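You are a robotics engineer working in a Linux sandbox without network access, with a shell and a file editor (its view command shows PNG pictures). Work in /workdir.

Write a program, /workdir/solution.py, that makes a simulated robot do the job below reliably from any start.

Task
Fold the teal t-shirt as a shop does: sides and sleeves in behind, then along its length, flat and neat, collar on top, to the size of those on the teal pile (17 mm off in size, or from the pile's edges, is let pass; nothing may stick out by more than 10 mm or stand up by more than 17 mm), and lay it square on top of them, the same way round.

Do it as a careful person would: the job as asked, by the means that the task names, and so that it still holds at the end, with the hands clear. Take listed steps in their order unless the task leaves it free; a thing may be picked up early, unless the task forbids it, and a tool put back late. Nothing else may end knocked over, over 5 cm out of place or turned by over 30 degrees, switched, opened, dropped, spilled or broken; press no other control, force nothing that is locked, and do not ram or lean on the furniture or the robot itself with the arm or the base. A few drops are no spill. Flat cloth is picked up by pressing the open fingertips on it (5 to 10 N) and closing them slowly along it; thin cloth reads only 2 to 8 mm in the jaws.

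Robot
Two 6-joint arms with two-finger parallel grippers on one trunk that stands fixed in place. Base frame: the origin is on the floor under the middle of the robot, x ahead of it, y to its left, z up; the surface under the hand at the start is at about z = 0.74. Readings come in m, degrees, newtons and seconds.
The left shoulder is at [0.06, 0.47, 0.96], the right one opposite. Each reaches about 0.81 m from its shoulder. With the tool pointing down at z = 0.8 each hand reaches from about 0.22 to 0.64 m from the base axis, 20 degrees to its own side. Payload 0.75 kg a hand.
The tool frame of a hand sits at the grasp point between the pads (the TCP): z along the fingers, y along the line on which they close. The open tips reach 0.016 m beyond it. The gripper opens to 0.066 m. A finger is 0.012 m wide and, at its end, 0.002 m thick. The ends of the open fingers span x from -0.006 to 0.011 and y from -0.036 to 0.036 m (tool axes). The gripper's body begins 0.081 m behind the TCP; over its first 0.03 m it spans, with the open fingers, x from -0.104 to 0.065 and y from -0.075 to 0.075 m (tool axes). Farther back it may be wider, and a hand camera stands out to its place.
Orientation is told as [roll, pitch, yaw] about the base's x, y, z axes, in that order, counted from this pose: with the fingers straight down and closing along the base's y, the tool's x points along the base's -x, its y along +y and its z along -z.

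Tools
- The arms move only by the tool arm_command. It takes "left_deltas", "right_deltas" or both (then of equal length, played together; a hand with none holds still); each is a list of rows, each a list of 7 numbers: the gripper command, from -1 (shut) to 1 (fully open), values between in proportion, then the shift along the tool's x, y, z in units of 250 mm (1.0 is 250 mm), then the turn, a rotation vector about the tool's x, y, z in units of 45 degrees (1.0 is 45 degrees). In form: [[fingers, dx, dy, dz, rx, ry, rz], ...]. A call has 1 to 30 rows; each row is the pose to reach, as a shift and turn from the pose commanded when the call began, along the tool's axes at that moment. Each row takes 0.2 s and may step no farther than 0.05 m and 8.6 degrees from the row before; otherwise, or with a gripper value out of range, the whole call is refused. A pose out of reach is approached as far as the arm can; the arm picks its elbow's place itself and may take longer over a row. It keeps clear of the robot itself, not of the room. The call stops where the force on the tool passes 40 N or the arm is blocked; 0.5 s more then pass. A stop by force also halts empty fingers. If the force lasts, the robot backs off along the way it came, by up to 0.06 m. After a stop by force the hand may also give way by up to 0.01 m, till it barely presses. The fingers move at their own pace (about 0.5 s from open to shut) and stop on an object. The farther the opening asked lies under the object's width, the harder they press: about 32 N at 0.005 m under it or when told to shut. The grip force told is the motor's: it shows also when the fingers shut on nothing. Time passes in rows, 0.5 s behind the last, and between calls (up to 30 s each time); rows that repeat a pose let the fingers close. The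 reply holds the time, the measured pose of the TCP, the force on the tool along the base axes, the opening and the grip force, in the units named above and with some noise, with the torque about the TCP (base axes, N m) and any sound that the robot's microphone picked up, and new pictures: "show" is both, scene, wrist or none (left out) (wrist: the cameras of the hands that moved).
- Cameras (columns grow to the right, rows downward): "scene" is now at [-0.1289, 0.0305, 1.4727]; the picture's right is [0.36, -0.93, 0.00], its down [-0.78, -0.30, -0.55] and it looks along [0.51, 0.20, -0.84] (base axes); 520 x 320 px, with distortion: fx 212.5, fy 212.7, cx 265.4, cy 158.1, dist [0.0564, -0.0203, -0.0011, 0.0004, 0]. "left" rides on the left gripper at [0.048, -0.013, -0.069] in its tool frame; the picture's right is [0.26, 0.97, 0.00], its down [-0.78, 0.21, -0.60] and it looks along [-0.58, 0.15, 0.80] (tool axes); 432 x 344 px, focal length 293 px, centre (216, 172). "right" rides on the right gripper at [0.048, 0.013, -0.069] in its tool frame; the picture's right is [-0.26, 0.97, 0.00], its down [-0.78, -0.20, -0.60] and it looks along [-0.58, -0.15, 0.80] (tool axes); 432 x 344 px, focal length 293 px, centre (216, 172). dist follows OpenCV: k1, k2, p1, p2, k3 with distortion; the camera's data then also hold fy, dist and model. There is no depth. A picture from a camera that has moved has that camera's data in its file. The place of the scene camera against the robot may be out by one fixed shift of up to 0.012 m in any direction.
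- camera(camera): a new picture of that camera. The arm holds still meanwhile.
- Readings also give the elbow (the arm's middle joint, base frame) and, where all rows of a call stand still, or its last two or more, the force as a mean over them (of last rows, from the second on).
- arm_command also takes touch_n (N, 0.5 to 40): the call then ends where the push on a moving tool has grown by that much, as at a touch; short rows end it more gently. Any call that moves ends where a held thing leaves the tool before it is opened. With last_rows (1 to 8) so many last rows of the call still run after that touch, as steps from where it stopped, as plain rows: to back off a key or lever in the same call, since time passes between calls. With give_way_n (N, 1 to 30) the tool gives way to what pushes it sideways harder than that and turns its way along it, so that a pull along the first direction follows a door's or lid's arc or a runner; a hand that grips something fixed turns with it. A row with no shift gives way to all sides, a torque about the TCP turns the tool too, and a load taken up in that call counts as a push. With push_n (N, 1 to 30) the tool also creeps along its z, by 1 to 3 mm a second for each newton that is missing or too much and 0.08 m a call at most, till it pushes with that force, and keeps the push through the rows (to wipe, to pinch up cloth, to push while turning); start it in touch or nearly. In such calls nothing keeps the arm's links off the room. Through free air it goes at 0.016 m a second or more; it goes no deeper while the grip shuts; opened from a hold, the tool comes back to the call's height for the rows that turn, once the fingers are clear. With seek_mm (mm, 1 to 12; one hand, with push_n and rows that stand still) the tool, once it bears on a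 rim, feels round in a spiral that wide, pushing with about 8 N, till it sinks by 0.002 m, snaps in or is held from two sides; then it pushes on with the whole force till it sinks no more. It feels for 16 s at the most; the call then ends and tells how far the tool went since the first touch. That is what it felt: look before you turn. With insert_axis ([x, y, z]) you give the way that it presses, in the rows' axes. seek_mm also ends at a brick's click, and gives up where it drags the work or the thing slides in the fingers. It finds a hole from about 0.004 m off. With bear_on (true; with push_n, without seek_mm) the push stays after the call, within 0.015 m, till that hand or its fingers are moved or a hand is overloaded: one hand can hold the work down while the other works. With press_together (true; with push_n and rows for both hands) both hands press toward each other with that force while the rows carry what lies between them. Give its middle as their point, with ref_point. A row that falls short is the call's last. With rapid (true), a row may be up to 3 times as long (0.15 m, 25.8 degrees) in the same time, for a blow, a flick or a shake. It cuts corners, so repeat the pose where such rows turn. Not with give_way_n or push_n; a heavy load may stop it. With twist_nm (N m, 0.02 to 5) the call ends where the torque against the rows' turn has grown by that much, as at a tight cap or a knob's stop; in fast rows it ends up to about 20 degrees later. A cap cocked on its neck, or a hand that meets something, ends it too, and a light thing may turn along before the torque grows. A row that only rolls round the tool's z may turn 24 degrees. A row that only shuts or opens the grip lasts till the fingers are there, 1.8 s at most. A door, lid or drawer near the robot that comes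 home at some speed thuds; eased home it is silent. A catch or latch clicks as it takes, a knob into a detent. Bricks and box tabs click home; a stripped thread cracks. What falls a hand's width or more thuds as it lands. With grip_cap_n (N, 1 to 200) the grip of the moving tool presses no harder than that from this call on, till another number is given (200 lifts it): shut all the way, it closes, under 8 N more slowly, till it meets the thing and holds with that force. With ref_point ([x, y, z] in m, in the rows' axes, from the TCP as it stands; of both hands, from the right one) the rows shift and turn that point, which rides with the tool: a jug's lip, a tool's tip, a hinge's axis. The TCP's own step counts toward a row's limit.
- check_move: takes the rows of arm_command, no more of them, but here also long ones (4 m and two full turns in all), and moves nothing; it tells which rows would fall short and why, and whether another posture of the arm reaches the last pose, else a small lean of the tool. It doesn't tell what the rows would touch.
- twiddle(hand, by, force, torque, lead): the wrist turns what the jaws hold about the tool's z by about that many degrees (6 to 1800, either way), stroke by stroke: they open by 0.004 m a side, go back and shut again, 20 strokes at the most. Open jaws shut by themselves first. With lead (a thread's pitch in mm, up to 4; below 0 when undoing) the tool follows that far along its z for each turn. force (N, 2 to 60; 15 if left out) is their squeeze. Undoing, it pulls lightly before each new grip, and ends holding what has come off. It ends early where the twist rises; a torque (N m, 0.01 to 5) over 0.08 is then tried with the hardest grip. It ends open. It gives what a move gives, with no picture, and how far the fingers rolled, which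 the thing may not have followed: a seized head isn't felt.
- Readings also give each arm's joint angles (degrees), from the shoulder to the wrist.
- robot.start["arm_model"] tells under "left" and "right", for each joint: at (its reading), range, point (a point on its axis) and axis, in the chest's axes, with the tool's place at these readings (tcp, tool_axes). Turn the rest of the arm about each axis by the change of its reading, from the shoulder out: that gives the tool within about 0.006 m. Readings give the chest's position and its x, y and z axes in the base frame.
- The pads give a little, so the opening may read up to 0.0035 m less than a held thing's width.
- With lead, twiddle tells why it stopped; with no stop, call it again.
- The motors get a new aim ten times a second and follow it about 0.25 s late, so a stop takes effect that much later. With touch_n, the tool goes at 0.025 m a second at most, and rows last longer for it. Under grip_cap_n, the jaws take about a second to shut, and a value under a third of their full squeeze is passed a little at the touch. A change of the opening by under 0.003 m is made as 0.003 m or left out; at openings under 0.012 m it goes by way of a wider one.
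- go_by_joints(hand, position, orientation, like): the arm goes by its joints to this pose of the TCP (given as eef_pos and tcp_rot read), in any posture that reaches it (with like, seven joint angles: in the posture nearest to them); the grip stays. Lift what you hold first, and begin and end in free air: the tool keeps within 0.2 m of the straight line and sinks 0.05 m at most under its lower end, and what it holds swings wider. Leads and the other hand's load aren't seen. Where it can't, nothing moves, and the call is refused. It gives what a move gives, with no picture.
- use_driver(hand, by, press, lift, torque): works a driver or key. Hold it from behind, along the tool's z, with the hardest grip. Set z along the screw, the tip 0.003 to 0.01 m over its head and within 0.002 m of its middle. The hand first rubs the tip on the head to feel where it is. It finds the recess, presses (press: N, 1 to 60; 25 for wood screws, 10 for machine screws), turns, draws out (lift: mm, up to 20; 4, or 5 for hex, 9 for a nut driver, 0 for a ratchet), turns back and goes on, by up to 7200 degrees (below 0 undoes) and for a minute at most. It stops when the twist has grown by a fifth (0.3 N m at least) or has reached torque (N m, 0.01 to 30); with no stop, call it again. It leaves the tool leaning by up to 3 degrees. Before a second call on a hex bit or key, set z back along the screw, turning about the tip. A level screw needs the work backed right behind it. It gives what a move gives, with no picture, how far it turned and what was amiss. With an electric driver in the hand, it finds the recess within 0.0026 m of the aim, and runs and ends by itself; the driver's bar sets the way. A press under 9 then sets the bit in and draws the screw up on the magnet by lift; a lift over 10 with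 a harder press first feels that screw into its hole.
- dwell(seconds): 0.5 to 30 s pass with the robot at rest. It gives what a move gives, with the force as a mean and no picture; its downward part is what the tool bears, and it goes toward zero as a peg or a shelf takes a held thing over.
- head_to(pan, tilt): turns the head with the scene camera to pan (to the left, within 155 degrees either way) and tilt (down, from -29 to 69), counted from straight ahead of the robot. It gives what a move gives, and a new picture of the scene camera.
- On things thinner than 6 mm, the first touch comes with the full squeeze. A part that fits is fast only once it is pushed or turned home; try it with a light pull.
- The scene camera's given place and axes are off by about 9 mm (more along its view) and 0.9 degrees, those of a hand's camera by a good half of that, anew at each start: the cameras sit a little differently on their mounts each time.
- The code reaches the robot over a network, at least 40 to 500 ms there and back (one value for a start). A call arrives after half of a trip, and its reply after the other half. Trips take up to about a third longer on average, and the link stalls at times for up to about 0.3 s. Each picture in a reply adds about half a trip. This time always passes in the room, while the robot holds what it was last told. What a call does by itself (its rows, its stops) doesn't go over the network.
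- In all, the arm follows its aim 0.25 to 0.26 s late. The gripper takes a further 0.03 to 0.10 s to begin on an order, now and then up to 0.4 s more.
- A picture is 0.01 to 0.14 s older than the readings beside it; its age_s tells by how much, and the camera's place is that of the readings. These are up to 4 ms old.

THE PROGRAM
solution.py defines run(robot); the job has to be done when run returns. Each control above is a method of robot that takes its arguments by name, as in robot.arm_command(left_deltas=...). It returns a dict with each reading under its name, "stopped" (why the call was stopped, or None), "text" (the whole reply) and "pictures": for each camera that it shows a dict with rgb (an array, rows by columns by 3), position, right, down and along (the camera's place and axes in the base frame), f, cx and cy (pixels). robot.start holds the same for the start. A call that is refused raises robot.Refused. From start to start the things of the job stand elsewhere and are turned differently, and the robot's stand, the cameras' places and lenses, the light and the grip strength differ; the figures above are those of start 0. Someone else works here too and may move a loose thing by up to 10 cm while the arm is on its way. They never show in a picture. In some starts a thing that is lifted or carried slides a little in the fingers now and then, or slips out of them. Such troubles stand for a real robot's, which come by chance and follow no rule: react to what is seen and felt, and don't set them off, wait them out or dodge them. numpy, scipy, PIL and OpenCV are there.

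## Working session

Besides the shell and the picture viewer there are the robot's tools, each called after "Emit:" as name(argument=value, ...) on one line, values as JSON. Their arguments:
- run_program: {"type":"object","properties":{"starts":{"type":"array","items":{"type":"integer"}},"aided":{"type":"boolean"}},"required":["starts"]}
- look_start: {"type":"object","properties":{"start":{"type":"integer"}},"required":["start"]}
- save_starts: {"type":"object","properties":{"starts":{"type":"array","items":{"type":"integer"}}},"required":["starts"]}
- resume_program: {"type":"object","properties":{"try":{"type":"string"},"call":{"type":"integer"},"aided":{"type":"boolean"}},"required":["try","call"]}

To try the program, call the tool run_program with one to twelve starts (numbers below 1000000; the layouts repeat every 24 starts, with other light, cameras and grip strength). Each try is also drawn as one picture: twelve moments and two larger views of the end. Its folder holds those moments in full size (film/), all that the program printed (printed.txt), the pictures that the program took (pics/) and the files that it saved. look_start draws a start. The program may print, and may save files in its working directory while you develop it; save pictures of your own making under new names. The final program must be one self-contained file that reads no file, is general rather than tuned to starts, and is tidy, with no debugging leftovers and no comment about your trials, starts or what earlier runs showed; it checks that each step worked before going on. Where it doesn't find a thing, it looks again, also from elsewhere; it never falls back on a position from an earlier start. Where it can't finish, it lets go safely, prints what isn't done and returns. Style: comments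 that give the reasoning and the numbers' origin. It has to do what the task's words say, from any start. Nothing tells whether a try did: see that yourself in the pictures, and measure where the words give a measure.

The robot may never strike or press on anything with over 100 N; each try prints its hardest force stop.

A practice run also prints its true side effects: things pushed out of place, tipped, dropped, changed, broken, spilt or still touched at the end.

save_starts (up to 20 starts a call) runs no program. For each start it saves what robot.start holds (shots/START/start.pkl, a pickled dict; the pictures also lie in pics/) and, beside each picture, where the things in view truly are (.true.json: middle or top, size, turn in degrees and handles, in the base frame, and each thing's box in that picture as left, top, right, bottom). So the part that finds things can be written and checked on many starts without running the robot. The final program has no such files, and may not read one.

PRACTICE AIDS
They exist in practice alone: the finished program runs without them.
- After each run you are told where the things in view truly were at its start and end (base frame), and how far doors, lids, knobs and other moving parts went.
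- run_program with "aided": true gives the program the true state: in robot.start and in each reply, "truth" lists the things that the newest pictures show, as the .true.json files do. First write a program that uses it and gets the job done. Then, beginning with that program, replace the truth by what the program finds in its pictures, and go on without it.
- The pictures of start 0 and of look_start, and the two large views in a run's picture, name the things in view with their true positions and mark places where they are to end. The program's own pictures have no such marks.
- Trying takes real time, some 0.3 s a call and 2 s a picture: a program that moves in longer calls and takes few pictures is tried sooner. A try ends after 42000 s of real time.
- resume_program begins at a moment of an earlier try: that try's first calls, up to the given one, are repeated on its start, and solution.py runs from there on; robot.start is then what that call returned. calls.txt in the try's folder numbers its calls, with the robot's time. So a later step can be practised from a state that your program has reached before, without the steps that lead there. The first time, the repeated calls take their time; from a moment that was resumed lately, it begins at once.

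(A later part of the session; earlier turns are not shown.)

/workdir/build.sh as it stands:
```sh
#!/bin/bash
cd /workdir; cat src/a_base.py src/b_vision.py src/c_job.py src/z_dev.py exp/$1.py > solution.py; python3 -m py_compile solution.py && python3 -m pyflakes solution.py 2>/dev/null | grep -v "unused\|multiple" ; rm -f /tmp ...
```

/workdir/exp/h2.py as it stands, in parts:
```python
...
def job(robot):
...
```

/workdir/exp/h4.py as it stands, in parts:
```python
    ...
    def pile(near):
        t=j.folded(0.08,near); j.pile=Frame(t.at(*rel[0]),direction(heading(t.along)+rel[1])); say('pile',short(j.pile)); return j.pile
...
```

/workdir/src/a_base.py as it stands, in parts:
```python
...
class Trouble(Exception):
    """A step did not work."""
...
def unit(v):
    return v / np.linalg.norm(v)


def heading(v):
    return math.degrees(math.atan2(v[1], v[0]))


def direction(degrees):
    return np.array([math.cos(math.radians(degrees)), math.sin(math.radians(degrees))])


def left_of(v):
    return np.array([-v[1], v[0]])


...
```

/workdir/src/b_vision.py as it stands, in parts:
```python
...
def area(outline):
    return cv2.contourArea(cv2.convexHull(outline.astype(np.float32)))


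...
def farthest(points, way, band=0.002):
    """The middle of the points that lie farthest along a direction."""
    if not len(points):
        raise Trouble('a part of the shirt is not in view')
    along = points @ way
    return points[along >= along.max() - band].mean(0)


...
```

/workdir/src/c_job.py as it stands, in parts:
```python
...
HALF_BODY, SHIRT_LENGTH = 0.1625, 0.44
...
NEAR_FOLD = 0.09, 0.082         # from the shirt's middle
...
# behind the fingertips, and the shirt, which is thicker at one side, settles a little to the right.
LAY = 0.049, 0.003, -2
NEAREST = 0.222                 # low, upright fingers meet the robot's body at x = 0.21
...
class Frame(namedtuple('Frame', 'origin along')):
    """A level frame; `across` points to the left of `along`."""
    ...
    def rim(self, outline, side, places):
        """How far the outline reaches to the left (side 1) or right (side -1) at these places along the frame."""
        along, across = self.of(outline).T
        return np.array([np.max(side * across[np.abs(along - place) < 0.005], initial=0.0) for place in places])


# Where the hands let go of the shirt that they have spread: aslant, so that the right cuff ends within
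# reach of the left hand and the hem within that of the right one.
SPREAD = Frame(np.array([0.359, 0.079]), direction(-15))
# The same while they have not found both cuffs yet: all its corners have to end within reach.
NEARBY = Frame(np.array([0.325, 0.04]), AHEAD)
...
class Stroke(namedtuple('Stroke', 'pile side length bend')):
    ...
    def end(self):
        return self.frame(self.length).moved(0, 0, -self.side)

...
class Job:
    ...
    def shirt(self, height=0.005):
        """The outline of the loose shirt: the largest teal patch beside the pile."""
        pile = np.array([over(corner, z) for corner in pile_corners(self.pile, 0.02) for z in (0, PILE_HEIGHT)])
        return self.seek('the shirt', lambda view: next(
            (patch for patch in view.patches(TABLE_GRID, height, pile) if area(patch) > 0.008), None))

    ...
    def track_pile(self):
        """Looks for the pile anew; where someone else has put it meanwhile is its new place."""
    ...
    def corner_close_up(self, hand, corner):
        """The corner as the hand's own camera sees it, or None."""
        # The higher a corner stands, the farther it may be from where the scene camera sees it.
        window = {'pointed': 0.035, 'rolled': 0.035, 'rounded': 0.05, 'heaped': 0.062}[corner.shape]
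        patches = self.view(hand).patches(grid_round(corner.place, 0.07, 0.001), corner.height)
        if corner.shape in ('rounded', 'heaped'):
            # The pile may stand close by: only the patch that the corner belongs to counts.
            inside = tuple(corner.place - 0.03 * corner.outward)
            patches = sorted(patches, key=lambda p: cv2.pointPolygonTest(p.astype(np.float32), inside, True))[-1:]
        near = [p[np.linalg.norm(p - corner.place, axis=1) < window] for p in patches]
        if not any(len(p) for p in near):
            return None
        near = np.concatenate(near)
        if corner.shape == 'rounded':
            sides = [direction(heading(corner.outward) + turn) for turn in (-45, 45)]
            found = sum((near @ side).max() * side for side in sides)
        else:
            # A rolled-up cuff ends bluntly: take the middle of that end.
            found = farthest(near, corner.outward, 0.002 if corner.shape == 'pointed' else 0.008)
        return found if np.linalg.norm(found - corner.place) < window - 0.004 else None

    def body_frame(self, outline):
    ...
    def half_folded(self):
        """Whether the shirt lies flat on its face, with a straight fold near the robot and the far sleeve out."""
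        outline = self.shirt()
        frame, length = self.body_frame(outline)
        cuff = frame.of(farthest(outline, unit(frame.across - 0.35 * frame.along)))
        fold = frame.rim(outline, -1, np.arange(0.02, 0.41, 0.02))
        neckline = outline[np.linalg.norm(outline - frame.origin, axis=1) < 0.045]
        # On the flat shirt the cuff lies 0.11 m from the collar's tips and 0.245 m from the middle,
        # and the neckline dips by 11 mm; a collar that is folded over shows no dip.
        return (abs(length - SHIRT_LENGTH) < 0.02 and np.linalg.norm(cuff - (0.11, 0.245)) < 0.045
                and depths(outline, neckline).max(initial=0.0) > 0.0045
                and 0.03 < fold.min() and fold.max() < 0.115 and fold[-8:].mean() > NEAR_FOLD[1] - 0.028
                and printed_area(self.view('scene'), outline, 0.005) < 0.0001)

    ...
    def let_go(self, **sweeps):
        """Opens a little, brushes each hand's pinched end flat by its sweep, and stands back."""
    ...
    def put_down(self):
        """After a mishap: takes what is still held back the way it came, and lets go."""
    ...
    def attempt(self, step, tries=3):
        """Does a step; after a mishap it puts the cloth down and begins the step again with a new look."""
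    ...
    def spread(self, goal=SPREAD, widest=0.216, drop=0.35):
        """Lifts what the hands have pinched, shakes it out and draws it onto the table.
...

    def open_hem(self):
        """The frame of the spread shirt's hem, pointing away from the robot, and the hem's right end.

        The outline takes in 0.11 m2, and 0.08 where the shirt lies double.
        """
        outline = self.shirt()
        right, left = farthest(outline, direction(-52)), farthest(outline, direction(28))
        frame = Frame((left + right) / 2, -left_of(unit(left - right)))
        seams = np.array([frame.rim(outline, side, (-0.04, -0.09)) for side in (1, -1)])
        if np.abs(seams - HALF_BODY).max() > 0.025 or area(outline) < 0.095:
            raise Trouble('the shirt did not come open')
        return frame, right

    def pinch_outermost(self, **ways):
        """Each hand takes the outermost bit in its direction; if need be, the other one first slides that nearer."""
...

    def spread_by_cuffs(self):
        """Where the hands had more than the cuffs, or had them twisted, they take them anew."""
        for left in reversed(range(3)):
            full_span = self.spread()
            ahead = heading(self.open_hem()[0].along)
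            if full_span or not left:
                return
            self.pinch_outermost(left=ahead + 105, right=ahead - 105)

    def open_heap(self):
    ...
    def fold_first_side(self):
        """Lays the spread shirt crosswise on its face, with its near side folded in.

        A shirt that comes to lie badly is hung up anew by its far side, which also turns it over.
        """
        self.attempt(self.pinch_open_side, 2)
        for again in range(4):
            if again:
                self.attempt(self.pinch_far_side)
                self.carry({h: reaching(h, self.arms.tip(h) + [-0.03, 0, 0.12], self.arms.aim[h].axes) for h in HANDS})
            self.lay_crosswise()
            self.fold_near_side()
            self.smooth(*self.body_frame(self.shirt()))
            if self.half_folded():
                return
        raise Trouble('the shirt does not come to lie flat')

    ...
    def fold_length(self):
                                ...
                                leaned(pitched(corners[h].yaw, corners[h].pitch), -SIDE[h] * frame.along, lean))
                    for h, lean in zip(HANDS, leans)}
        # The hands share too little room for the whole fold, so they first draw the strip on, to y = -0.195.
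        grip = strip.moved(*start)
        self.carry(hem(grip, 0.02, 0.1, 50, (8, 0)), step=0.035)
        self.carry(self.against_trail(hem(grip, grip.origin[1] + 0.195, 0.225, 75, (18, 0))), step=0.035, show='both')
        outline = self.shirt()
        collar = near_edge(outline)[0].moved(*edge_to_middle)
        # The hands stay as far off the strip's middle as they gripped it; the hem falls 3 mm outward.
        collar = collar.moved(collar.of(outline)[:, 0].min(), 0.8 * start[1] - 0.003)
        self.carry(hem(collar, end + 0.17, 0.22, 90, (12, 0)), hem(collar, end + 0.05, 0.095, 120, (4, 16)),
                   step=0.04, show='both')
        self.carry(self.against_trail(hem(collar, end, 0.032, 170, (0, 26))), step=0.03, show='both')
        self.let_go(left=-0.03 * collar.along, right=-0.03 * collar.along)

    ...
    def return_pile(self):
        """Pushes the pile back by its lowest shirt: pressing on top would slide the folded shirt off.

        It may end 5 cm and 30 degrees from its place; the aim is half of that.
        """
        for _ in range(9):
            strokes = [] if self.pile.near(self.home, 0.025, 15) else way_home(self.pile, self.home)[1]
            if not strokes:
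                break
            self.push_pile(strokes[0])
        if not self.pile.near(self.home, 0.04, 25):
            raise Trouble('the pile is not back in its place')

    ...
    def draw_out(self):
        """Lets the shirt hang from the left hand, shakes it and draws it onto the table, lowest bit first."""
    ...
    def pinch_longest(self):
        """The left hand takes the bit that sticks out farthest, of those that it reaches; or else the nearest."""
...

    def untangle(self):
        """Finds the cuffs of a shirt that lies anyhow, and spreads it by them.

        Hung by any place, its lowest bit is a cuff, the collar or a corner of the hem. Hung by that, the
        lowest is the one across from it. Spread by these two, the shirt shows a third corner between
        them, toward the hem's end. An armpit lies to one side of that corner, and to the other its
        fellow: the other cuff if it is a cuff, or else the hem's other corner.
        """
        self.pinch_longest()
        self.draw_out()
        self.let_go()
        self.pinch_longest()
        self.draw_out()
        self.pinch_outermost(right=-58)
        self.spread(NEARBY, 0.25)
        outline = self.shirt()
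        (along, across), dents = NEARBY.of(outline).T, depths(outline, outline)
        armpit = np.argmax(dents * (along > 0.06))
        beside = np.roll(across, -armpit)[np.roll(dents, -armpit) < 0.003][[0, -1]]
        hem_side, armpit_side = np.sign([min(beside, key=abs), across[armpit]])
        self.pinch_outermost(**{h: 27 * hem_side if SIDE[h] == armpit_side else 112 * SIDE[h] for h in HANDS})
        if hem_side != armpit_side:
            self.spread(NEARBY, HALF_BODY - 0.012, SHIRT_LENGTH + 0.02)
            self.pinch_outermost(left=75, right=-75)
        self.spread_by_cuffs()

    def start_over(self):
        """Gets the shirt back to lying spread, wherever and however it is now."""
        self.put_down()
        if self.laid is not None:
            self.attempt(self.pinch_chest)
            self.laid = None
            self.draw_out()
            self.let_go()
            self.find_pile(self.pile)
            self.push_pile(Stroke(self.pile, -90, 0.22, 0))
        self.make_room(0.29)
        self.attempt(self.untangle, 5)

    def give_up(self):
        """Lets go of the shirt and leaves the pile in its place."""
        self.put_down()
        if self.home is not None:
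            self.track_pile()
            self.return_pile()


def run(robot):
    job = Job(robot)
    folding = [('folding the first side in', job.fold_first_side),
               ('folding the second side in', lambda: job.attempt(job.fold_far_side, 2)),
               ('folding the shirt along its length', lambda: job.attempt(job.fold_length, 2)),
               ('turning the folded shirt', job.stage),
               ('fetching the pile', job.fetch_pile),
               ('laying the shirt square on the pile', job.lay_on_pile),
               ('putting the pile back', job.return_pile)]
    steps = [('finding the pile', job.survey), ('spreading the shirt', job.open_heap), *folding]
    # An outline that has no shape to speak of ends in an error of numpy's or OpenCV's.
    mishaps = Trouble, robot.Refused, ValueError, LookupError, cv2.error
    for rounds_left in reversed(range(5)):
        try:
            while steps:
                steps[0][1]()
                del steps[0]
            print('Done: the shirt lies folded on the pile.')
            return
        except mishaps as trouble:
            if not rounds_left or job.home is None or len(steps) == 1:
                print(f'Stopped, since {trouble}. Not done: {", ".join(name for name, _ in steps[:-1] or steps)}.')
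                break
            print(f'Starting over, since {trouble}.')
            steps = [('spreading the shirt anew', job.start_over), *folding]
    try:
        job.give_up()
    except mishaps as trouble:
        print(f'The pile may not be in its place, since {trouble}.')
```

```bash
cd /workdir && python3 - <<'E'
p='src/c_job.py'; s=open(p).read()
def rep(a,b):
    global s
    assert s.count(a)==1,(s.count(a),a)
    s=s.replace(a,b)

# A
rep('''        # The higher a corner stands, the farther it may be from where the scene camera sees it.
        window = {'pointed': 0.035, 'rolled': 0.035, 'rounded': 0.05, 'heaped': 0.062}[corner.shape]
        patches =''','''        patches =''')
rep('''        near = [p[np.linalg.norm(p - corner.place, axis=1) < window] for p in patches]
        if not any(len(p) for p in near):
            return None
        near = np.concatenate(near)
        if corner.shape == 'rounded':
            sides = [direction(heading(corner.outward) + turn) for turn in (-45, 45)]
            found = sum((near @ side).max() * side for side in sides)
        else:
            # A rolled-up cuff ends bluntly: take the middle of that end.
            found = farthest(near, corner.outward, 0.002 if corner.shape == 'pointed' else 0.008)
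        return found if np.linalg.norm(found - corner.place) < window - 0.004 else None
''','''        # The higher a corner stands, the farther it may be from where the scene camera sees it.
        # A flat one is sought close by first, so that no other corner is taken for it.
        for window in {'rounded': [0.05], 'heaped': [0.062]}.get(corner.shape, [0.035, 0.062]):
            near = [p[np.linalg.norm(p - corner.place, axis=1) < window] for p in patches]
            if not any(len(p) for p in near):
                continue
            near = np.concatenate(near)
            if corner.shape == 'rounded':
                sides = [direction(heading(corner.outward) + turn) for turn in (-45, 45)]
                found = sum((near @ side).max() * side for side in sides)
            else:
                # A rolled-up cuff ends bluntly: take the middle of that end.
                found = farthest(near, corner.outward, 0.002 if corner.shape == 'pointed' else 0.008)
            if np.linalg.norm(found - corner.place) < window - 0.004:
                return found
        return None
''')

# B
rep('''    def open_hem(self):
        """The frame of the spread shirt's hem, pointing away from the robot, and the hem's right end.

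        The outline takes in 0.11 m2, and 0.08 where the shirt lies double.
        """
        outline = self.shirt()
        right, left = farthest(outline, direction(-52)), farthest(outline, direction(28))
        frame = Frame((left + right) / 2, -left_of(unit(left - right)))
        seams = np.array([frame.rim(outline, side, (-0.04, -0.09)) for side in (1, -1)])
        if np.abs(seams - HALF_BODY).max() > 0.025 or area(outline) < 0.095:
            raise Trouble('the shirt did not come open')
        return frame, right
''','''    def open_hem(self):
        hem = hem_of(self.shirt())
        if hem is None:
            raise Trouble('the shirt did not come open')
        return hem
''')
rep('''

# Where the hands let go of the shirt that they have spread: aslant''','''

def hem_of(outline):
    """The frame of a shirt's hem, pointing away from the robot, and the hem's right end; None unless it lies open.

    The outline takes in 0.11 m2, and 0.08 where the shirt lies double.
    """
    right, left = farthest(outline, direction(-52)), farthest(outline, direction(28))
    frame = Frame((left + right) / 2, direction(heading(left - right) - 90))
    seams = np.array([frame.rim(outline, side, (-0.04, -0.09)) for side in (1, -1)])
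    return (frame, right) if np.abs(seams - HALF_BODY).max() <= 0.025 and area(outline) >= 0.095 else None


# Where the hands let go of the shirt that they have spread: aslant''')
rep('''    def spread_by_cuffs(self):
        """Where the hands had more than the cuffs, or had them twisted, they take them anew."""
        for left in reversed(range(3)):
            full_span = self.spread()
            ahead = heading(self.open_hem()[0].along)
            if full_span or not left:
                return
            self.pinch_outermost(left=ahead + 105, right=ahead - 105)
''','''    def pinch_cuffs(self):
        """Takes the shirt that lies open by its cuffs."""
        ahead = heading(self.open_hem()[0].along)
        self.pinch_outermost(left=ahead + 105, right=ahead - 105)

    def spread_by_cuffs(self):
        """Where the hands had more than the cuffs, or had them twisted, they take them anew."""
        for again in range(3):
            if again:
                self.pinch_cuffs()
            if self.spread():
                break
        self.open_hem()
''')
rep('''    def untangle(self):
        """Finds the cuffs of a shirt that lies anyhow, and spreads it by them.

        Hung by any place, its lowest bit is a cuff, the collar or a corner of the hem. Hung by that, the
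        lowest is the one across from it. Spread by these two, the shirt shows a third corner between
        them, toward the hem's end. An armpit lies to one side of that corner, and to the other its
        fellow: the other cuff if it is a cuff, or else the hem's other corner.
        """
        self.pinch_longest()
        self.draw_out()
        self.let_go()
        self.pinch_longest()
        self.draw_out()
        self.pinch_outermost(right=-58)
        self.spread(NEARBY, 0.25)
        outline = self.shirt()
''','''    def pinch_hidden_cuffs(self):
        """Takes the cuffs of a shirt that was spread by a cuff and the hem's corner across from it.

        Between these two it shows a third corner. An armpit lies to one side of that corner, and to
        the other its fellow: the other cuff if it is a cuff, or else the hem's other corner.
        """
        outline = self.shirt()
''')
rep('''            self.pinch_outermost(left=75, right=-75)
        self.spread_by_cuffs()
''','''            self.pinch_outermost(left=75, right=-75)

    def untangle(self):
        """Finds the cuffs of a shirt that lies anyhow, and spreads it by them.

        Hung by any place, its lowest bit is a cuff, the collar or a corner of the hem. Hung by that, the
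        lowest is the one across from it. Where these two are the cuffs, spreading opens the shirt.
        """
        self.pinch_longest()
        self.draw_out()
        self.let_go()
        self.pinch_longest()
        self.draw_out()
        self.pinch_outermost(right=-58)
        self.spread(NEARBY, 0.25)
        if hem_of(self.shirt()) is None:
            self.pinch_hidden_cuffs()
        else:
            self.pinch_cuffs()
        self.spread_by_cuffs()
''')

# C
rep("self.home, 0.04, 25)","self.home, 0.045, 25)")
rep('''
    def give_up(self):
        """Lets go of the shirt and leaves the pile in its place."""
        self.put_down()
        if self.home is not None:
            self.track_pile()
            self.return_pile()
''','')
rep('''               ('laying the shirt square on the pile', job.lay_on_pile),
               ('putting the pile back', job.return_pile)]
''','''               ('laying the shirt square on the pile', job.lay_on_pile)]
''')
rep('''    for rounds_left in reversed(range(5)):''','''    for rounds_left in reversed(range(6)):''')
rep('''            print('Done: the shirt lies folded on the pile.')
            return
        except mishaps as trouble:
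            if not rounds_left or job.home is None or len(steps) == 1:
                print(f'Stopped, since {trouble}. Not done: {", ".join(name for name, _ in steps[:-1] or steps)}.')
''','''            print('The shirt lies folded on the pile.')
            break
        except mishaps as trouble:
            if not rounds_left or job.home is None:
                print(f'Stopped, since {trouble}. Not done: {", ".join(name for name, _ in steps)}.')
''')
rep('''    try:
        job.give_up()
    except mishaps as trouble:
        print(f'The pile may not be in its place, since {trouble}.')
''','''    # The pile goes back to its place, with or without the shirt.
    try:
        if steps:
            job.put_down()
        if job.home is not None:
            job.attempt(job.return_pile, 2)
            print('The pile is in its place.')
    except mishaps as trouble:
        print(f'Stopped, since {trouble}. Not done: putting the pile back.')
''')
rep("raise Trouble('the pile is not back in its place')","raise Trouble('no push takes the pile near enough to its place')")

# D
rep("for again in range(4):","for again in range(5):")
rep('''        # and the neckline dips by 11 mm; a collar that is folded over shows no dip.
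''','''        # and the neckline dips by 11 mm; a collar that is folded over shows no dip. A fold that
        # lies 28 mm too far in leaves the collar, or the hem, beside the middle of the folded shirt.
        too_far_in = np.subtract(NEAR_FOLD, (fold[:11].mean(), fold[-8:].mean()))
''')
rep("and fold[-8:].mean() > NEAR_FOLD[1] - 0.028","and too_far_in.max() < 0.028")

# E
rep("the hem falls 3 mm outward","the hem falls 6 mm outward")
rep("0.8 * start[1] - 0.003)","0.8 * start[1] - 0.006)")
rep("LAY = 0.049, 0.003, -2","LAY = 0.049, 0.004, -2")
open(p,'w').write(s)
E
cat src/a_base.py src/b_vision.py src/c_job.py > /tmp/new.py; python3 tools/lint.py /tmp/new.py; awk 'length>120' /tmp/new.py; cat tools/core.py; python3 tools/dry8.py | tail -30; python3 tools/dry9.py | tail -20; python3 tools/h2.py; python3 tools/g5.py | head -13
```

```text
undefined set()
unused {'__init__', 'run', '_'}
missing attrs set()
import glob,pickle,numpy as np,cv2,sys
sys.path.insert(0,'/workdir/tools')
from mont import mont
for f in sorted(glob.glob('/workdir/src/[a-y]_*.py')): exec(compile(open(f).read(),f,'exec'))
def load_log(path):
    L = pickle.load(open(path, 'rb'))
    for _, r, _ in L:
        for p in (r.get('pictures') or {}).values():
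            if np.ndim(p['rgb']) < 3: p['rgb'] = cv2.imdecode(p['rgb'], cv2.IMREAD_COLOR)
    return L
def logs(run,starts=None):
    for d in sorted(glob.glob(f'/workdir/runs/{run}_start*'),key=lambda d:int(d.split('start')[-1])):
        s=int(d.split('start')[-1])
        if starts and s not in starts: continue
        try: yield s,load_log(d+'/log.pkl')
        except FileNotFoundError: pass
def things(r):
    t = r.get('truth'); return (t['things'] if isinstance(t, dict) else t) or []
def true_shirt(r):
    t = [x for x in things(r) if x['name'] == 'teal t-shirt']; return t[0] if t else None
def true_pile(L):
    for _,r,_ in L:
        for x in things(r):
            if x['name'].startswith('folded') and x['centre'][2]>0.785: return x
def pose_of(r,h):
    R=tool_axes(r[h+'_tcp_rot']); return Pose(np.array(r[h+'_eef_pos'])+TIP*R[:,2],R)
np.set_printoptions(precision=4,suppress=True,linewidth=200)
fold_length.smooth.press                           {'slack': 0.016, 'j7': 22.966, 'bend': 36.627, 'gap': 0.171, 'near': 0.249, 'low': 0.086}
fold_length.smooth.press.glide                     {'slack': 0.014, 'j7': 26.702, 'bend': 36.627, 'gap': 0.171, 'near': 0.354, 'low': 0.086}
fold_length.smooth.press.stand_back                {'slack': 0.017, 'j7': 26.702, 'bend': 43.227, 'gap': 0.196, 'near': 0.241, 'low': 0.116}
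fold_length.pinch                                  {'slack': 0.008, 'j7': 52.278, 'bend': 41.152, 'gap': 0.016, 'near': 0.247, 'low': 0.049}
fold_length.pinch.close_on                         {'slack': 0.008, 'j7': 52.389, 'bend': 43.402, 'gap': 0.023, 'near': 0.538, 'low': 0.049}
fold_length.c2.carry                               {'slack': 0.006, 'j7': 77.287, 'bend': 20.584, 'gap': 0.012, 'near': 0.46, 'low': 0.063}
fold_length.let_go.stand_back                      {'slack': 0.004, 'j7': 81.795, 'bend': 18.05, 'gap': 0.013, 'near': 0.241, 'low': 0.064}
stage.slide.slide.press                            {'slack': 0.024, 'j7': 111.267, 'bend': 27.721, 'gap': 0.01, 'near': 0.248, 'low': 0.078}
stage.slide.slide.press.glide                      {'slack': 0.017, 'j7': 111.267, 'bend': 17.318, 'gap': 0.01, 'near': 0.401, 'low': 0.078}
stage.slide.slide.press.stand_back                 {'slack': 0.02, 'j7': 77.749, 'bend': 22.737, 'gap': 0.052, 'near': 0.241, 'low': 0.111}
fetch_pile.drag_pile.slide.slide.press             {'slack': 0.02, 'j7': 69.725, 'bend': 41.406, 'gap': 0.539, 'near': 0.245, 'low': 0.146}
fetch_pile.drag_pile.slide.slide.press.glide       {'slack': 0.02, 'j7': 75.938, 'bend': 41.406, 'gap': 0.508, 'near': 0.279, 'low': 0.146}
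fetch_pile.drag_pile.slide.slide.press.stand_back  {'slack': 0.033, 'j7': 75.938, 'bend': 48.206, 'gap': 0.48, 'near': 0.241, 'low': 0.176}
fetch_pile.true_up.push_pile                       {'slack': 0.004, 'j7': 172.957, 'bend': 32.054, 'gap': 0.318, 'near': 0.213, 'low': 0.047}
fetch_pile.true_up.push_pile.glide                 {'slack': 0.004, 'j7': 172.957, 'bend': 25.697, 'gap': 0.411, 'near': 0.213, 'low': 0.047}
fetch_pile.true_up.push_pile.stand_back            {'slack': 0.005, 'j7': 172.83, 'bend': 28.995, 'gap': 0.318, 'near': 0.213, 'low': 0.062}
fetch_pile.slide.slide.press                       {'slack': 0.004, 'j7': 98.757, 'bend': 23.769, 'gap': 0.021, 'near': 0.245, 'low': 0.116}
fetch_pile.slide.slide.press.glide                 {'slack': 0.004, 'j7': 98.757, 'bend': 23.769, 'gap': 0.021, 'near': 0.36, 'low': 0.116}
fetch_pile.slide.slide.press.stand_back            {'slack': 0.004, 'j7': 69.541, 'bend': 30.703, 'gap': 0.044, 'near': 0.241, 'low': 0.16}
look_down                                          {'slack': 0.041, 'j7': 135.559, 'bend': 72.278, 'gap': 0.482, 'near': 0.246, 'low': 0.382}
turn_onto_pile.pinch                               {'slack': 0.008, 'j7': 153.537, 'bend': 54.67, 'gap': 0.069, 'near': 0.253, 'low': 0.048}
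turn_onto_pile.pinch.close_on                      {'slack': 0.008, 'j7': 151.294, 'bend': 54.67, 'gap': 0.073, 'near': 0.52, 'low': 0.048}
turn_onto_pile.carry                               {'slack': 0.005, 'j7': 155.294, 'bend': 22.877, 'gap': 0.067, 'near': 0.326, 'low': 0.072}
turn_onto_pile.let_go.stand_back                   {'slack': 0.022, 'j7': 143.838, 'bend': 22.915, 'gap': 0.068, 'near': 0.24, 'low': 0.127}
pat                                                {'slack': 0.027, 'j7': 55.128, 'bend': 44.038, 'gap': 0.474, 'near': 0.264, 'low': 0.142}
pat.stand_back                                     {'slack': 0.04, 'j7': 42.419, 'bend': 58.878, 'gap': 0.576, 'near': 0.241, 'low': 0.235}
return_pile.push_pile                              {'slack': 0.004, 'j7': 163.907, 'bend': 4.51, 'gap': 0.33, 'near': 0.237, 'low': 0.047}
return_pile.push_pile.glide                        {'slack': 0.004, 'j7': 163.907, 'bend': 18.965, 'gap': 0.416, 'near': 0.217, 'low': 0.047}
return_pile.push_pile.stand_back                   {'slack': 0.004, 'j7': 163.691, 'bend': 2.146, 'gap': 0.33, 'near': 0.232, 'low': 0.055}
return_pile.push_pile.<genexpr>                    {'slack': 0.033, 'j7': 152.128, 'bend': 1.662, 'gap': 0.565, 'near': 0.253, 'low': 0.059}
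start_over.push_pile                               {'slack': 0.006, 'j7': 152.7, 'bend': 72.043, 'gap': 0.337, 'near': 0.251, 'low': 0.057}
start_over.push_pile.glide                         {'slack': 0.005, 'j7': 152.7, 'bend': 58.013, 'gap': 0.422, 'near': 0.351, 'low': 0.047}
start_over.push_pile.stand_back                    {'slack': 0.006, 'j7': 152.338, 'bend': 63.831, 'gap': 0.337, 'near': 0.241, 'low': 0.062}
start_over.attempt.untangle.pinch_longest.pinch_outermost.pinch {'slack': 0.007, 'j7': 14.204, 'bend': 48.824, 'gap': 0.365, 'near': 0.257, 'low': 0.059}
start_over.attempt.untangle.pinch_longest.pinch_outermost.pinch.close_on {'slack': 0.007, 'j7': 0.708, 'bend': 52.014, 'gap': 0.405, 'near': 0.638, 'low': 0.059}
start_over.attempt.untangle.draw_out.carry         {'slack': 0.006, 'j7': 6.953, 'bend': 23.59, 'gap': 0.314, 'near': 0.292, 'low': 0.09}
start_over.attempt.untangle.let_go.stand_back      {'slack': 0.012, 'j7': 34.998, 'bend': 23.809, 'gap': 0.643, 'near': 0.24, 'low': 0.091}
start_over.attempt.untangle.pinch_outermost.pinch  {'slack': 0.007, 'j7': 15.248, 'bend': 36.026, 'gap': 0.231, 'near': 0.266, 'low': 0.041}
start_over.attempt.untangle.pinch_outermost.pinch.close_on {'slack': 0.007, 'j7': 2.196, 'bend': 35.862, 'gap': 0.231, 'near': 0.671, 'low': 0.041}
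start_over.attempt.untangle.spread.spread.carry    {'slack': 0.012, 'j7': 54.668, 'bend': 12.908, 'gap': 0.23, 'near': 0.292, 'low': 0.07}
start_over.attempt.untangle.spread.spread.let_go.stand_back {'slack': 0.04, 'j7': 41.043, 'bend': 13.109, 'gap': 0.374, 'near': 0.241, 'low': 0.071}
start_over.attempt.untangle.pinch_hidden_cuffs.pinch_outermost.slide.press {'slack': 0.012, 'j7': 13.952, 'bend': 68.533, 'gap': 0.475, 'near': 0.265, 'low': 0.097}
start_over.attempt.untangle.pinch_hidden_cuffs.pinch_outermost.slide.press.glide {'slack': 0.007, 'j7': 17.443, 'bend': 70.557, 'gap': 0.417, 'near': 0.564, 'low': 0.097}
start_over.attempt.untangle.pinch_hidden_cuffs.pinch_outermost.slide.press.stand_back {'slack': 0.008, 'j7': 23.41, 'bend': 67.624, 'gap': 0.36, 'near': 0.241, 'low': 0.127}
start_over.attempt.untangle.pinch_hidden_cuffs.pinch_outermost.pinch {'slack': -0.017, 'j7': 20.343, 'bend': 24.124, 'gap': 0.066, 'near': 0.243, 'low': 0.014}
start_over.attempt.untangle.pinch_hidden_cuffs.pinch_outermost.pinch.close_on {'slack': -0.017, 'j7': 2.026, 'bend': 27.359, 'gap': 0.066, 'near': 0.337, 'low': 0.014}
start_over.attempt.untangle.pinch_hidden_cuffs.spread.spread.carry {'slack': -0.003, 'j7': 27.957, 'bend': 17.336, 'gap': 0.071, 'near': 0.337, 'low': 0.05}
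start_over.attempt.untangle.pinch_hidden_cuffs.spread.spread.let_go.stand_back {'slack': 0.039, 'j7': 23.41, 'bend': 18.083, 'gap': 0.175, 'near': 0.241, 'low': 0.071}
start_over.attempt.untangle.spread_by_cuffs.spread.spread.carry {'slack': 0.005, 'j7': 65.189, 'bend': 22.939, 'gap': 0.23, 'near': 0.338, 'low': 0.07}
start_over.attempt.untangle.spread_by_cuffs.spread.spread.let_go.stand_back {'slack': 0.04, 'j7': 63.495, 'bend': 23.856, 'gap': 0.306, 'near': 0.241, 'low': 0.071}
{'scene': array([-0.0041, -0.0157,  0.0106,  0.0007,  0.0019,  0.0046]), 'left': array([0.    , 0.    , 0.    , 0.0015, 0.0023, 0.    ]), 'right': array([ 0.    ,  0.    ,  0.    , -0.0004, -0.0018,  0.    ])}
217 left [599 217] [ -2 -23] wide [ -2 -23] 23
217 right [538 -78] [ -2 -10] wide [ -2 -10] 11
235 left [622 222] [ -1 -34] wide [ -1 -34] 34
235 right [ 523 -100] [  1 -11] wide [  1 -11] 11
400 left [634 240] [-28 -32] wide [-28 -32] 43
400 right [536 -92] [ -7 -13] wide [ -7 -13] 14
659 left [625 210] [ -5 -16] wide [ -5 -16] 17
659 right [ 526 -108] [ -4 -15] wide [ -4 -15] 15
[(389, 70, 67), (390, 58, 58), (391, 73, 77), (392, 83, 78), (393, 86, 84), (394, 72, 73), (395, 77, 74), (396, 69, 64), (404, 61, 66), (405, 70, 78), (406, 50, 55), (407, 74, 70)]
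[(372, 69, 70), (373, 69, 67), (374, 72, 74), (375, 69, 69), (376, 81, 80), (377, 68, 70), (378, 81, 75), (379, 72, 75), (384, 86, 77), (385, 70, 74), (386, 79, 78), (388, 70, 72)]
406 38 False len 415 cuff [ 85 246] 25 dip 7.4 fold [ 0  4 39 48 53 54 55 60 63 62 63 64 65 66 67 68 69 68 67 68] 67
406 66 False len 449 cuff [161 270] 57 dip 5.7 fold [17 24 27 34 37 39 39 40 45 50 53 54 57 58 61 66 69 72 73 73] 66
406 145 True len 434 cuff [135 230] 29 dip 8.0 fold [75 77 80 80 81 80 82 81 82 84 85 85 86 85 85 84 82 81 79 78] 82
406 332 False len 441 cuff [126 242] 16 dip 9.6 fold [47 48 50 50 51 51 51 49 54 54 56 57 59 61 61 64 64 64 65 67] 63
406 480 False len 431 cuff [119 260] 18 dip 11.3 fold [66 69 67 65 65 61 58 56 50 50 54 59 61 67 71 73 74 74 74 58] 69
390 235 False len 446 cuff [122 260] 19 dip 6.5 fold [50 85 85 80 72 60 47 49 54 56 56 55 53 52 52 49 49 52 52 52] 51
390 400 True len 437 cuff [ 97 255] 16 dip 9.7 fold [76 86 86 82 78 73 69 63 55 61 64 66 68 68 70 71 73 73 73 75] 71
390 551 False len 428 cuff [ 97 236] 16 dip 3.4 fold [50 74 95 92 88 81 72 60 61 62 62 63 64 63 65 64 63 65 62 61] 63
390 577 False len 442 cuff [176 241] 66 dip 4.7 fold [60 68 70 70 73 71 71 71 73 74 74 74 74 77 75 75 75 76 72 68] 74
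390 659 True len 438 cuff [117 247] 7 dip 5.2 fold [66 72 72 72 72 72 70 68 64 64 66 68 68 68 70 70 72 72 70 72] 70
391 210 False len 434 cuff [142 261] 36 dip 7.1 fold [42 52 53 51 52 51 49 50 48 51 53 54 54 57 55 56 57 57 58 58] 57
391 728 True len 442 cuff [131 229] 26 dip 8.0 fold [83 85 85 83 81 80 78 76 76 76 76 76 76 76 76 75 73 73 71 73] 74
```

```bash
cd /workdir && cp /tmp/new.py solution.py && cp solution.py solution_102.py && rm -rf src_old102 && cp -r src src_old102 && diff solution_101.py solution.py
```

```text
413c413
< LAY = 0.049, 0.003, -2
---
> LAY = 0.049, 0.004, -2
484a485,495
> def hem_of(outline):
>     """The frame of a shirt's hem, pointing away from the robot, and the hem's right end; None unless it lies open.
> 
>     The outline takes in 0.11 m2, and 0.08 where the shirt lies double.
>     """
>     right, left = farthest(outline, direction(-52)), farthest(outline, direction(28))
>     frame = Frame((left + right) / 2, direction(heading(left - right) - 90))
>     seams = np.array([frame.rim(outline, side, (-0.04, -0.09)) for side in (1, -1)])
>     return (frame, right) if np.abs(seams - HALF_BODY).max() <= 0.025 and area(outline) >= 0.095 else None
> 
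> 
698,699d708
<         # The higher a corner stands, the farther it may be from where the scene camera sees it.
<         window = {'pointed': 0.035, 'rolled': 0.035, 'rounded': 0.05, 'heaped': 0.062}[corner.shape]
705,715c714,729
<         near = [p[np.linalg.norm(p - corner.place, axis=1) < window] for p in patches]
<         if not any(len(p) for p in near):
<             return None
<         near = np.concatenate(near)
<         if corner.shape == 'rounded':
<             sides = [direction(heading(corner.outward) + turn) for turn in (-45, 45)]
<             found = sum((near @ side).max() * side for side in sides)
<         else:
<             # A rolled-up cuff ends bluntly: take the middle of that end.
<             found = farthest(near, corner.outward, 0.002 if corner.shape == 'pointed' else 0.008)
<         return found if np.linalg.norm(found - corner.place) < window - 0.004 else None
---
>         # The higher a corner stands, the farther it may be from where the scene camera sees it.
>         # A flat one is sought close by first, so that no other corner is taken for it.
>         for window in {'rounded': [0.05], 'heaped': [0.062]}.get(corner.shape, [0.035, 0.062]):
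>             near = [p[np.linalg.norm(p - corner.place, axis=1) < window] for p in patches]
>             if not any(len(p) for p in near):
>                 continue
>             near = np.concatenate(near)
>             if corner.shape == 'rounded':
>                 sides = [direction(heading(corner.outward) + turn) for turn in (-45, 45)]
>                 found = sum((near @ side).max() * side for side in sides)
>             else:
>                 # A rolled-up cuff ends bluntly: take the middle of that end.
>                 found = farthest(near, corner.outward, 0.002 if corner.shape == 'pointed' else 0.008)
>             if np.linalg.norm(found - corner.place) < window - 0.004:
>                 return found
>         return None
748c762,764
<         # and the neckline dips by 11 mm; a collar that is folded over shows no dip.
---
>         # and the neckline dips by 11 mm; a collar that is folded over shows no dip. A fold that
>         # lies 28 mm too far in leaves the collar, or the hem, beside the middle of the folded shirt.
>         too_far_in = np.subtract(NEAR_FOLD, (fold[:11].mean(), fold[-8:].mean()))
751c767
<                 and 0.03 < fold.min() and fold.max() < 0.115 and fold[-8:].mean() > NEAR_FOLD[1] - 0.028
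---
>                 and 0.03 < fold.min() and fold.max() < 0.115 and too_far_in.max() < 0.028
978,986c994,995
<         """The frame of the spread shirt's hem, pointing away from the robot, and the hem's right end.
< 
<         The outline takes in 0.11 m2, and 0.08 where the shirt lies double.
<         """
<         outline = self.shirt()
<         right, left = farthest(outline, direction(-52)), farthest(outline, direction(28))
<         frame = Frame((left + right) / 2, -left_of(unit(left - right)))
<         seams = np.array([frame.rim(outline, side, (-0.04, -0.09)) for side in (1, -1)])
<         if np.abs(seams - HALF_BODY).max() > 0.025 or area(outline) < 0.095:
---
>         hem = hem_of(self.shirt())
>         if hem is None:
988c997
<         return frame, right
---
>         return hem
1010a1020,1024
>     def pinch_cuffs(self):
>         """Takes the shirt that lies open by its cuffs."""
>         ahead = heading(self.open_hem()[0].along)
>         self.pinch_outermost(left=ahead + 105, right=ahead - 105)
> 
1013,1018c1027,1032
<         for left in reversed(range(3)):
<             full_span = self.spread()
<             ahead = heading(self.open_hem()[0].along)
<             if full_span or not left:
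<                 return
<             self.pinch_outermost(left=ahead + 105, right=ahead - 105)
---
>         for again in range(3):
>             if again:
>                 self.pinch_cuffs()
>             if self.spread():
>                 break
>         self.open_hem()
1103c1117
<         for again in range(4):
---
>         for again in range(5):
1194,1195c1208,1209
<         # The hands stay as far off the strip's middle as they gripped it; the hem falls 3 mm outward.
<         collar = collar.moved(collar.of(outline)[:, 0].min(), 0.8 * start[1] - 0.003)
---
>         # The hands stay as far off the strip's middle as they gripped it; the hem falls 6 mm outward.
>         collar = collar.moved(collar.of(outline)[:, 0].min(), 0.8 * start[1] - 0.006)
1323,1324c1337,1338
<         if not self.pile.near(self.home, 0.04, 25):
<             raise Trouble('the pile is not back in its place')
---
>         if not self.pile.near(self.home, 0.045, 25):
>             raise Trouble('no push takes the pile near enough to its place')
1355a1370,1385
>     def pinch_hidden_cuffs(self):
>         """Takes the cuffs of a shirt that was spread by a cuff and the hem's corner across from it.
> 
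>         Between these two it shows a third corner. An armpit lies to one side of that corner, and to
>         the other its fellow: the other cuff if it is a cuff, or else the hem's other corner.
>         """
>         outline = self.shirt()
>         (along, across), dents = NEARBY.of(outline).T, depths(outline, outline)
>         armpit = np.argmax(dents * (along > 0.06))
>         beside = np.roll(across, -armpit)[np.roll(dents, -armpit) < 0.003][[0, -1]]
>         hem_side, armpit_side = np.sign([min(beside, key=abs), across[armpit]])
>         self.pinch_outermost(**{h: 27 * hem_side if SIDE[h] == armpit_side else 112 * SIDE[h] for h in HANDS})
>         if hem_side != armpit_side:
>             self.spread(NEARBY, HALF_BODY - 0.012, SHIRT_LENGTH + 0.02)
>             self.pinch_outermost(left=75, right=-75)
> 
1360,1362c1390
<         lowest is the one across from it. Spread by these two, the shirt shows a third corner between
<         them, toward the hem's end. An armpit lies to one side of that corner, and to the other its
<         fellow: the other cuff if it is a cuff, or else the hem's other corner.
---
>         lowest is the one across from it. Where these two are the cuffs, spreading opens the shirt.
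1371,1379c1399,1402
<         outline = self.shirt()
<         (along, across), dents = NEARBY.of(outline).T, depths(outline, outline)
<         armpit = np.argmax(dents * (along > 0.06))
<         beside = np.roll(across, -armpit)[np.roll(dents, -armpit) < 0.003][[0, -1]]
<         hem_side, armpit_side = np.sign([min(beside, key=abs), across[armpit]])
<         self.pinch_outermost(**{h: 27 * hem_side if SIDE[h] == armpit_side else 112 * SIDE[h] for h in HANDS})
<         if hem_side != armpit_side:
<             self.spread(NEARBY, HALF_BODY - 0.012, SHIRT_LENGTH + 0.02)
<             self.pinch_outermost(left=75, right=-75)
---
>         if hem_of(self.shirt()) is None:
>             self.pinch_hidden_cuffs()
>         else:
>             self.pinch_cuffs()
1395,1401d1417
<     def give_up(self):
<         """Lets go of the shirt and leaves the pile in its place."""
<         self.put_down()
<         if self.home is not None:
<             self.track_pile()
<             self.return_pile()
< 
1410,1411c1426
<                ('laying the shirt square on the pile', job.lay_on_pile),
<                ('putting the pile back', job.return_pile)]
---
>                ('laying the shirt square on the pile', job.lay_on_pile)]
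1415c1430
<     for rounds_left in reversed(range(5)):
---
>     for rounds_left in reversed(range(6)):
1420,1421c1435,1436
<             print('Done: the shirt lies folded on the pile.')
<             return
---
>             print('The shirt lies folded on the pile.')
>             break
1423,1424c1438,1439
<             if not rounds_left or job.home is None or len(steps) == 1:
<                 print(f'Stopped, since {trouble}. Not done: {", ".join(name for name, _ in steps[:-1] or steps)}.')
---
>             if not rounds_left or job.home is None:
>                 print(f'Stopped, since {trouble}. Not done: {", ".join(name for name, _ in steps)}.')
1427a1443
>     # The pile goes back to its place, with or without the shirt.
1429c1445,1449
<         job.give_up()
---
>         if steps:
>             job.put_down()
>         if job.home is not None:
>             job.attempt(job.return_pile, 2)
>             print('The pile is in its place.')
1431c1451
<         print(f'The pile may not be in its place, since {trouble}.')
---
>         print(f'Stopped, since {trouble}. Not done: putting the pile back.')
```

Emit:
run_program(starts=[397,398,399,400,401,402])

```text
start 397: the program ran to its end; ended at 318 s after 115 calls; force stops 0; side effects: none; picture: runs/102_start397/film.png
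truly, at the start (base frame, m): teal t-shirt middle [0.447, 0.078, 0.768], its own corners (two of the hem, then the upper outer ends) [[0.382, 0.09, 0.742], [0.419, 0.006, 0.742], [0.452, -0.018, 0.741], [0.395, 0.156, 0.741]], the middle of its top edge [0.548, 0.068, 0.742], 21% lying open
truly, at the end (base frame, m): teal t-shirt middle [0.431, -0.449, 0.814], its own corners (two of the hem, then the upper outer ends) [[0.547, -0.456, 0.807], [0.477, -0.558, 0.808], [0.499, -0.426, 0.819], [0.429, -0.513, 0.812]], the middle of its top edge [0.528, -0.509, 0.803], 28% lying open; folded teal t-shirt middle [0.429, -0.451, 0.792], turned -118.0 degrees; folded teal t-shirt middle [0.427, -0.452, 0.771], turned -116.0 degrees; folded teal t-shirt middle [0.434, -0.45, 0.75], turned -118.0 degrees
The shirt lies folded on the pile.
The pile is in its place.

start 398: the program ran to its end; ended at 2926 s after 1043 calls; force stops 0; side effects: none; picture: runs/102_start398/film.png
truly, at the start (base frame, m): teal t-shirt middle [0.485, 0.049, 0.768], its own corners (two of the hem, then the upper outer ends) [[0.42, 0.058, 0.742], [0.46, -0.024, 0.742], [0.493, -0.047, 0.741], [0.43, 0.125, 0.741]], the middle of its top edge [0.586, 0.041, 0.742], 20% lying open; folded teal t-shirt middle [0.475, -0.495, 0.792], turned -120.0 degrees; folded teal t-shirt middle [0.473, -0.499, 0.771], turned -119.0 degrees; folded teal t-shirt middle [0.48, -0.497, 0.75], turned -121.0 degrees
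truly, at the end (base frame, m): teal t-shirt middle [0.475, -0.484, 0.816], its own corners (two of the hem, then the upper outer ends) [[0.569, -0.483, 0.811], [0.504, -0.578, 0.809], [0.538, -0.48, 0.823], [0.478, -0.532, 0.813]], the middle of its top edge [0.586, -0.543, 0.804], 29% lying open; folded teal t-shirt middle [0.489, -0.487, 0.792], turned -127.0 degrees; folded teal t-shirt middle [0.486, -0.493, 0.771], turned -127.0 degrees; folded teal t-shirt middle [0.485, -0.491, 0.75], turned -127.0 degrees
Starting over, since the shirt does not lie square on the pile.
Starting over, since the shirt does not come to lie flat.
Starting over, since the shirt does not lie square on the pile.
Starting over, since the shirt does not lie square on the pile.
Starting over, since the shirt does not lie square on the pile.
Stopped, since the folded shirt is larger than those of the pile. Not done: laying the shirt square on the pile.
The pile is in its place.

start 399: the program ran to its end; ended at 526 s after 162 calls; force stops 0; side effects: none; picture: runs/102_start399/film.png
truly, at the start (base frame, m): teal t-shirt middle [0.474, -0.141, 0.768], its own corners (two of the hem, then the upper outer ends) [[0.409, -0.13, 0.742], [0.448, -0.214, 0.742], [0.481, -0.237, 0.741], [0.42, -0.064, 0.741]], the middle of its top edge [0.575, -0.15, 0.742], 21% lying open
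truly, at the end (base frame, m): teal t-shirt middle [0.559, -0.657, 0.815], its own corners (two of the hem, then the upper outer ends) [[0.67, -0.645, 0.808], [0.647, -0.709, 0.806], [0.61, -0.613, 0.825], [0.574, -0.728, 0.815]], the middle of its top edge [0.668, -0.667, 0.804], 25% lying open
The shirt lies folded on the pile.
The pile is in its place.

start 400: the program ran to its end; ended at 339 s after 117 calls; force stops 0; side effects: none; picture: runs/102_start400/film.png
truly, at the start (base frame, m): teal t-shirt middle [0.433, -0.032, 0.768], its own corners (two of the hem, then the upper outer ends) [[0.368, -0.02, 0.742], [0.405, -0.104, 0.742], [0.438, -0.128, 0.741], [0.381, 0.046, 0.741]], the middle of its top edge [0.534, -0.042, 0.742], 20% lying open
truly, at the end (base frame, m): teal t-shirt middle [0.467, -0.544, 0.813], its own corners (two of the hem, then the upper outer ends) [[0.575, -0.582, 0.81], [0.526, -0.652, 0.808], [0.523, -0.527, 0.818], [0.432, -0.585, 0.814]], the middle of its top edge [0.55, -0.613, 0.807], 27% lying open; folded teal t-shirt middle [0.469, -0.557, 0.792], turned -130.0 degrees; folded teal t-shirt middle [0.464, -0.561, 0.771], turned -129.0 degrees; folded teal t-shirt middle [0.472, -0.56, 0.75], turned -131.0 degrees
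The shirt lies folded on the pile.
The pile is in its place.

start 401: the program ran to its end; ended at 316 s after 117 calls; force stops 0; side effects: none; picture: runs/102_start401/film.png
truly, at the start (base frame, m): teal t-shirt middle [0.455, -0.091, 0.768], its own corners (two of the hem, then the upper outer ends) [[0.392, -0.074, 0.742], [0.422, -0.161, 0.742], [0.452, -0.188, 0.741], [0.41, -0.009, 0.741]], the middle of its top edge [0.555, -0.11, 0.742], 20% lying open; folded teal t-shirt middle [0.503, -0.567, 0.792], turned -84.0 degrees; folded teal t-shirt middle [0.509, -0.569, 0.771], turned -83.0 degrees; folded teal t-shirt middle [0.514, -0.564, 0.75], turned -86.0 degrees
truly, at the end (base frame, m): teal t-shirt middle [0.481, -0.57, 0.814], its own corners (two of the hem, then the upper outer ends) [[0.582, -0.526, 0.809], [0.584, -0.633, 0.809], [0.515, -0.527, 0.821], [0.494, -0.613, 0.811]], the middle of its top edge [0.591, -0.568, 0.804], 27% lying open; folded teal t-shirt middle [0.495, -0.57, 0.792], turned -92.0 degrees; folded teal t-shirt middle [0.499, -0.579, 0.771], turned -91.0 degrees; folded teal t-shirt middle [0.504, -0.575, 0.75], turned -92.0 degrees
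The shirt lies folded on the pile.
The pile is in its place.

start 402: the program ran to its end; ended at 315 s after 113 calls; force stops 0; side effects: none; picture: runs/102_start402/film.png
truly, at the start (base frame, m): teal t-shirt middle [0.395, -0.105, 0.768], its own corners (two of the hem, then the upper outer ends) [[0.33, -0.096, 0.742], [0.37, -0.179, 0.742], [0.404, -0.201, 0.741], [0.34, -0.029, 0.741]], the middle of its top edge [0.496, -0.112, 0.742], 21% lying open; folded teal t-shirt middle [0.42, -0.523, 0.792], turned -90.0 degrees; folded teal t-shirt middle [0.425, -0.53, 0.771], turned -89.0 degrees; folded teal t-shirt middle [0.429, -0.525, 0.75], turned -92.0 degrees
truly, at the end (base frame, m): teal t-shirt middle [0.408, -0.529, 0.815], its own corners (two of the hem, then the upper outer ends) [[0.508, -0.49, 0.816], [0.498, -0.574, 0.813], [0.457, -0.492, 0.822], [0.419, -0.585, 0.816]], the middle of its top edge [0.515, -0.549, 0.804], 26% lying open; folded teal t-shirt middle [0.417, -0.532, 0.792], turned -98.0 degrees; folded teal t-shirt middle [0.42, -0.546, 0.771], turned -97.0 degrees; folded teal t-shirt middle [0.425, -0.543, 0.75], turned -98.0 degrees
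The shirt lies folded on the pile.
The pile is in its place.
```

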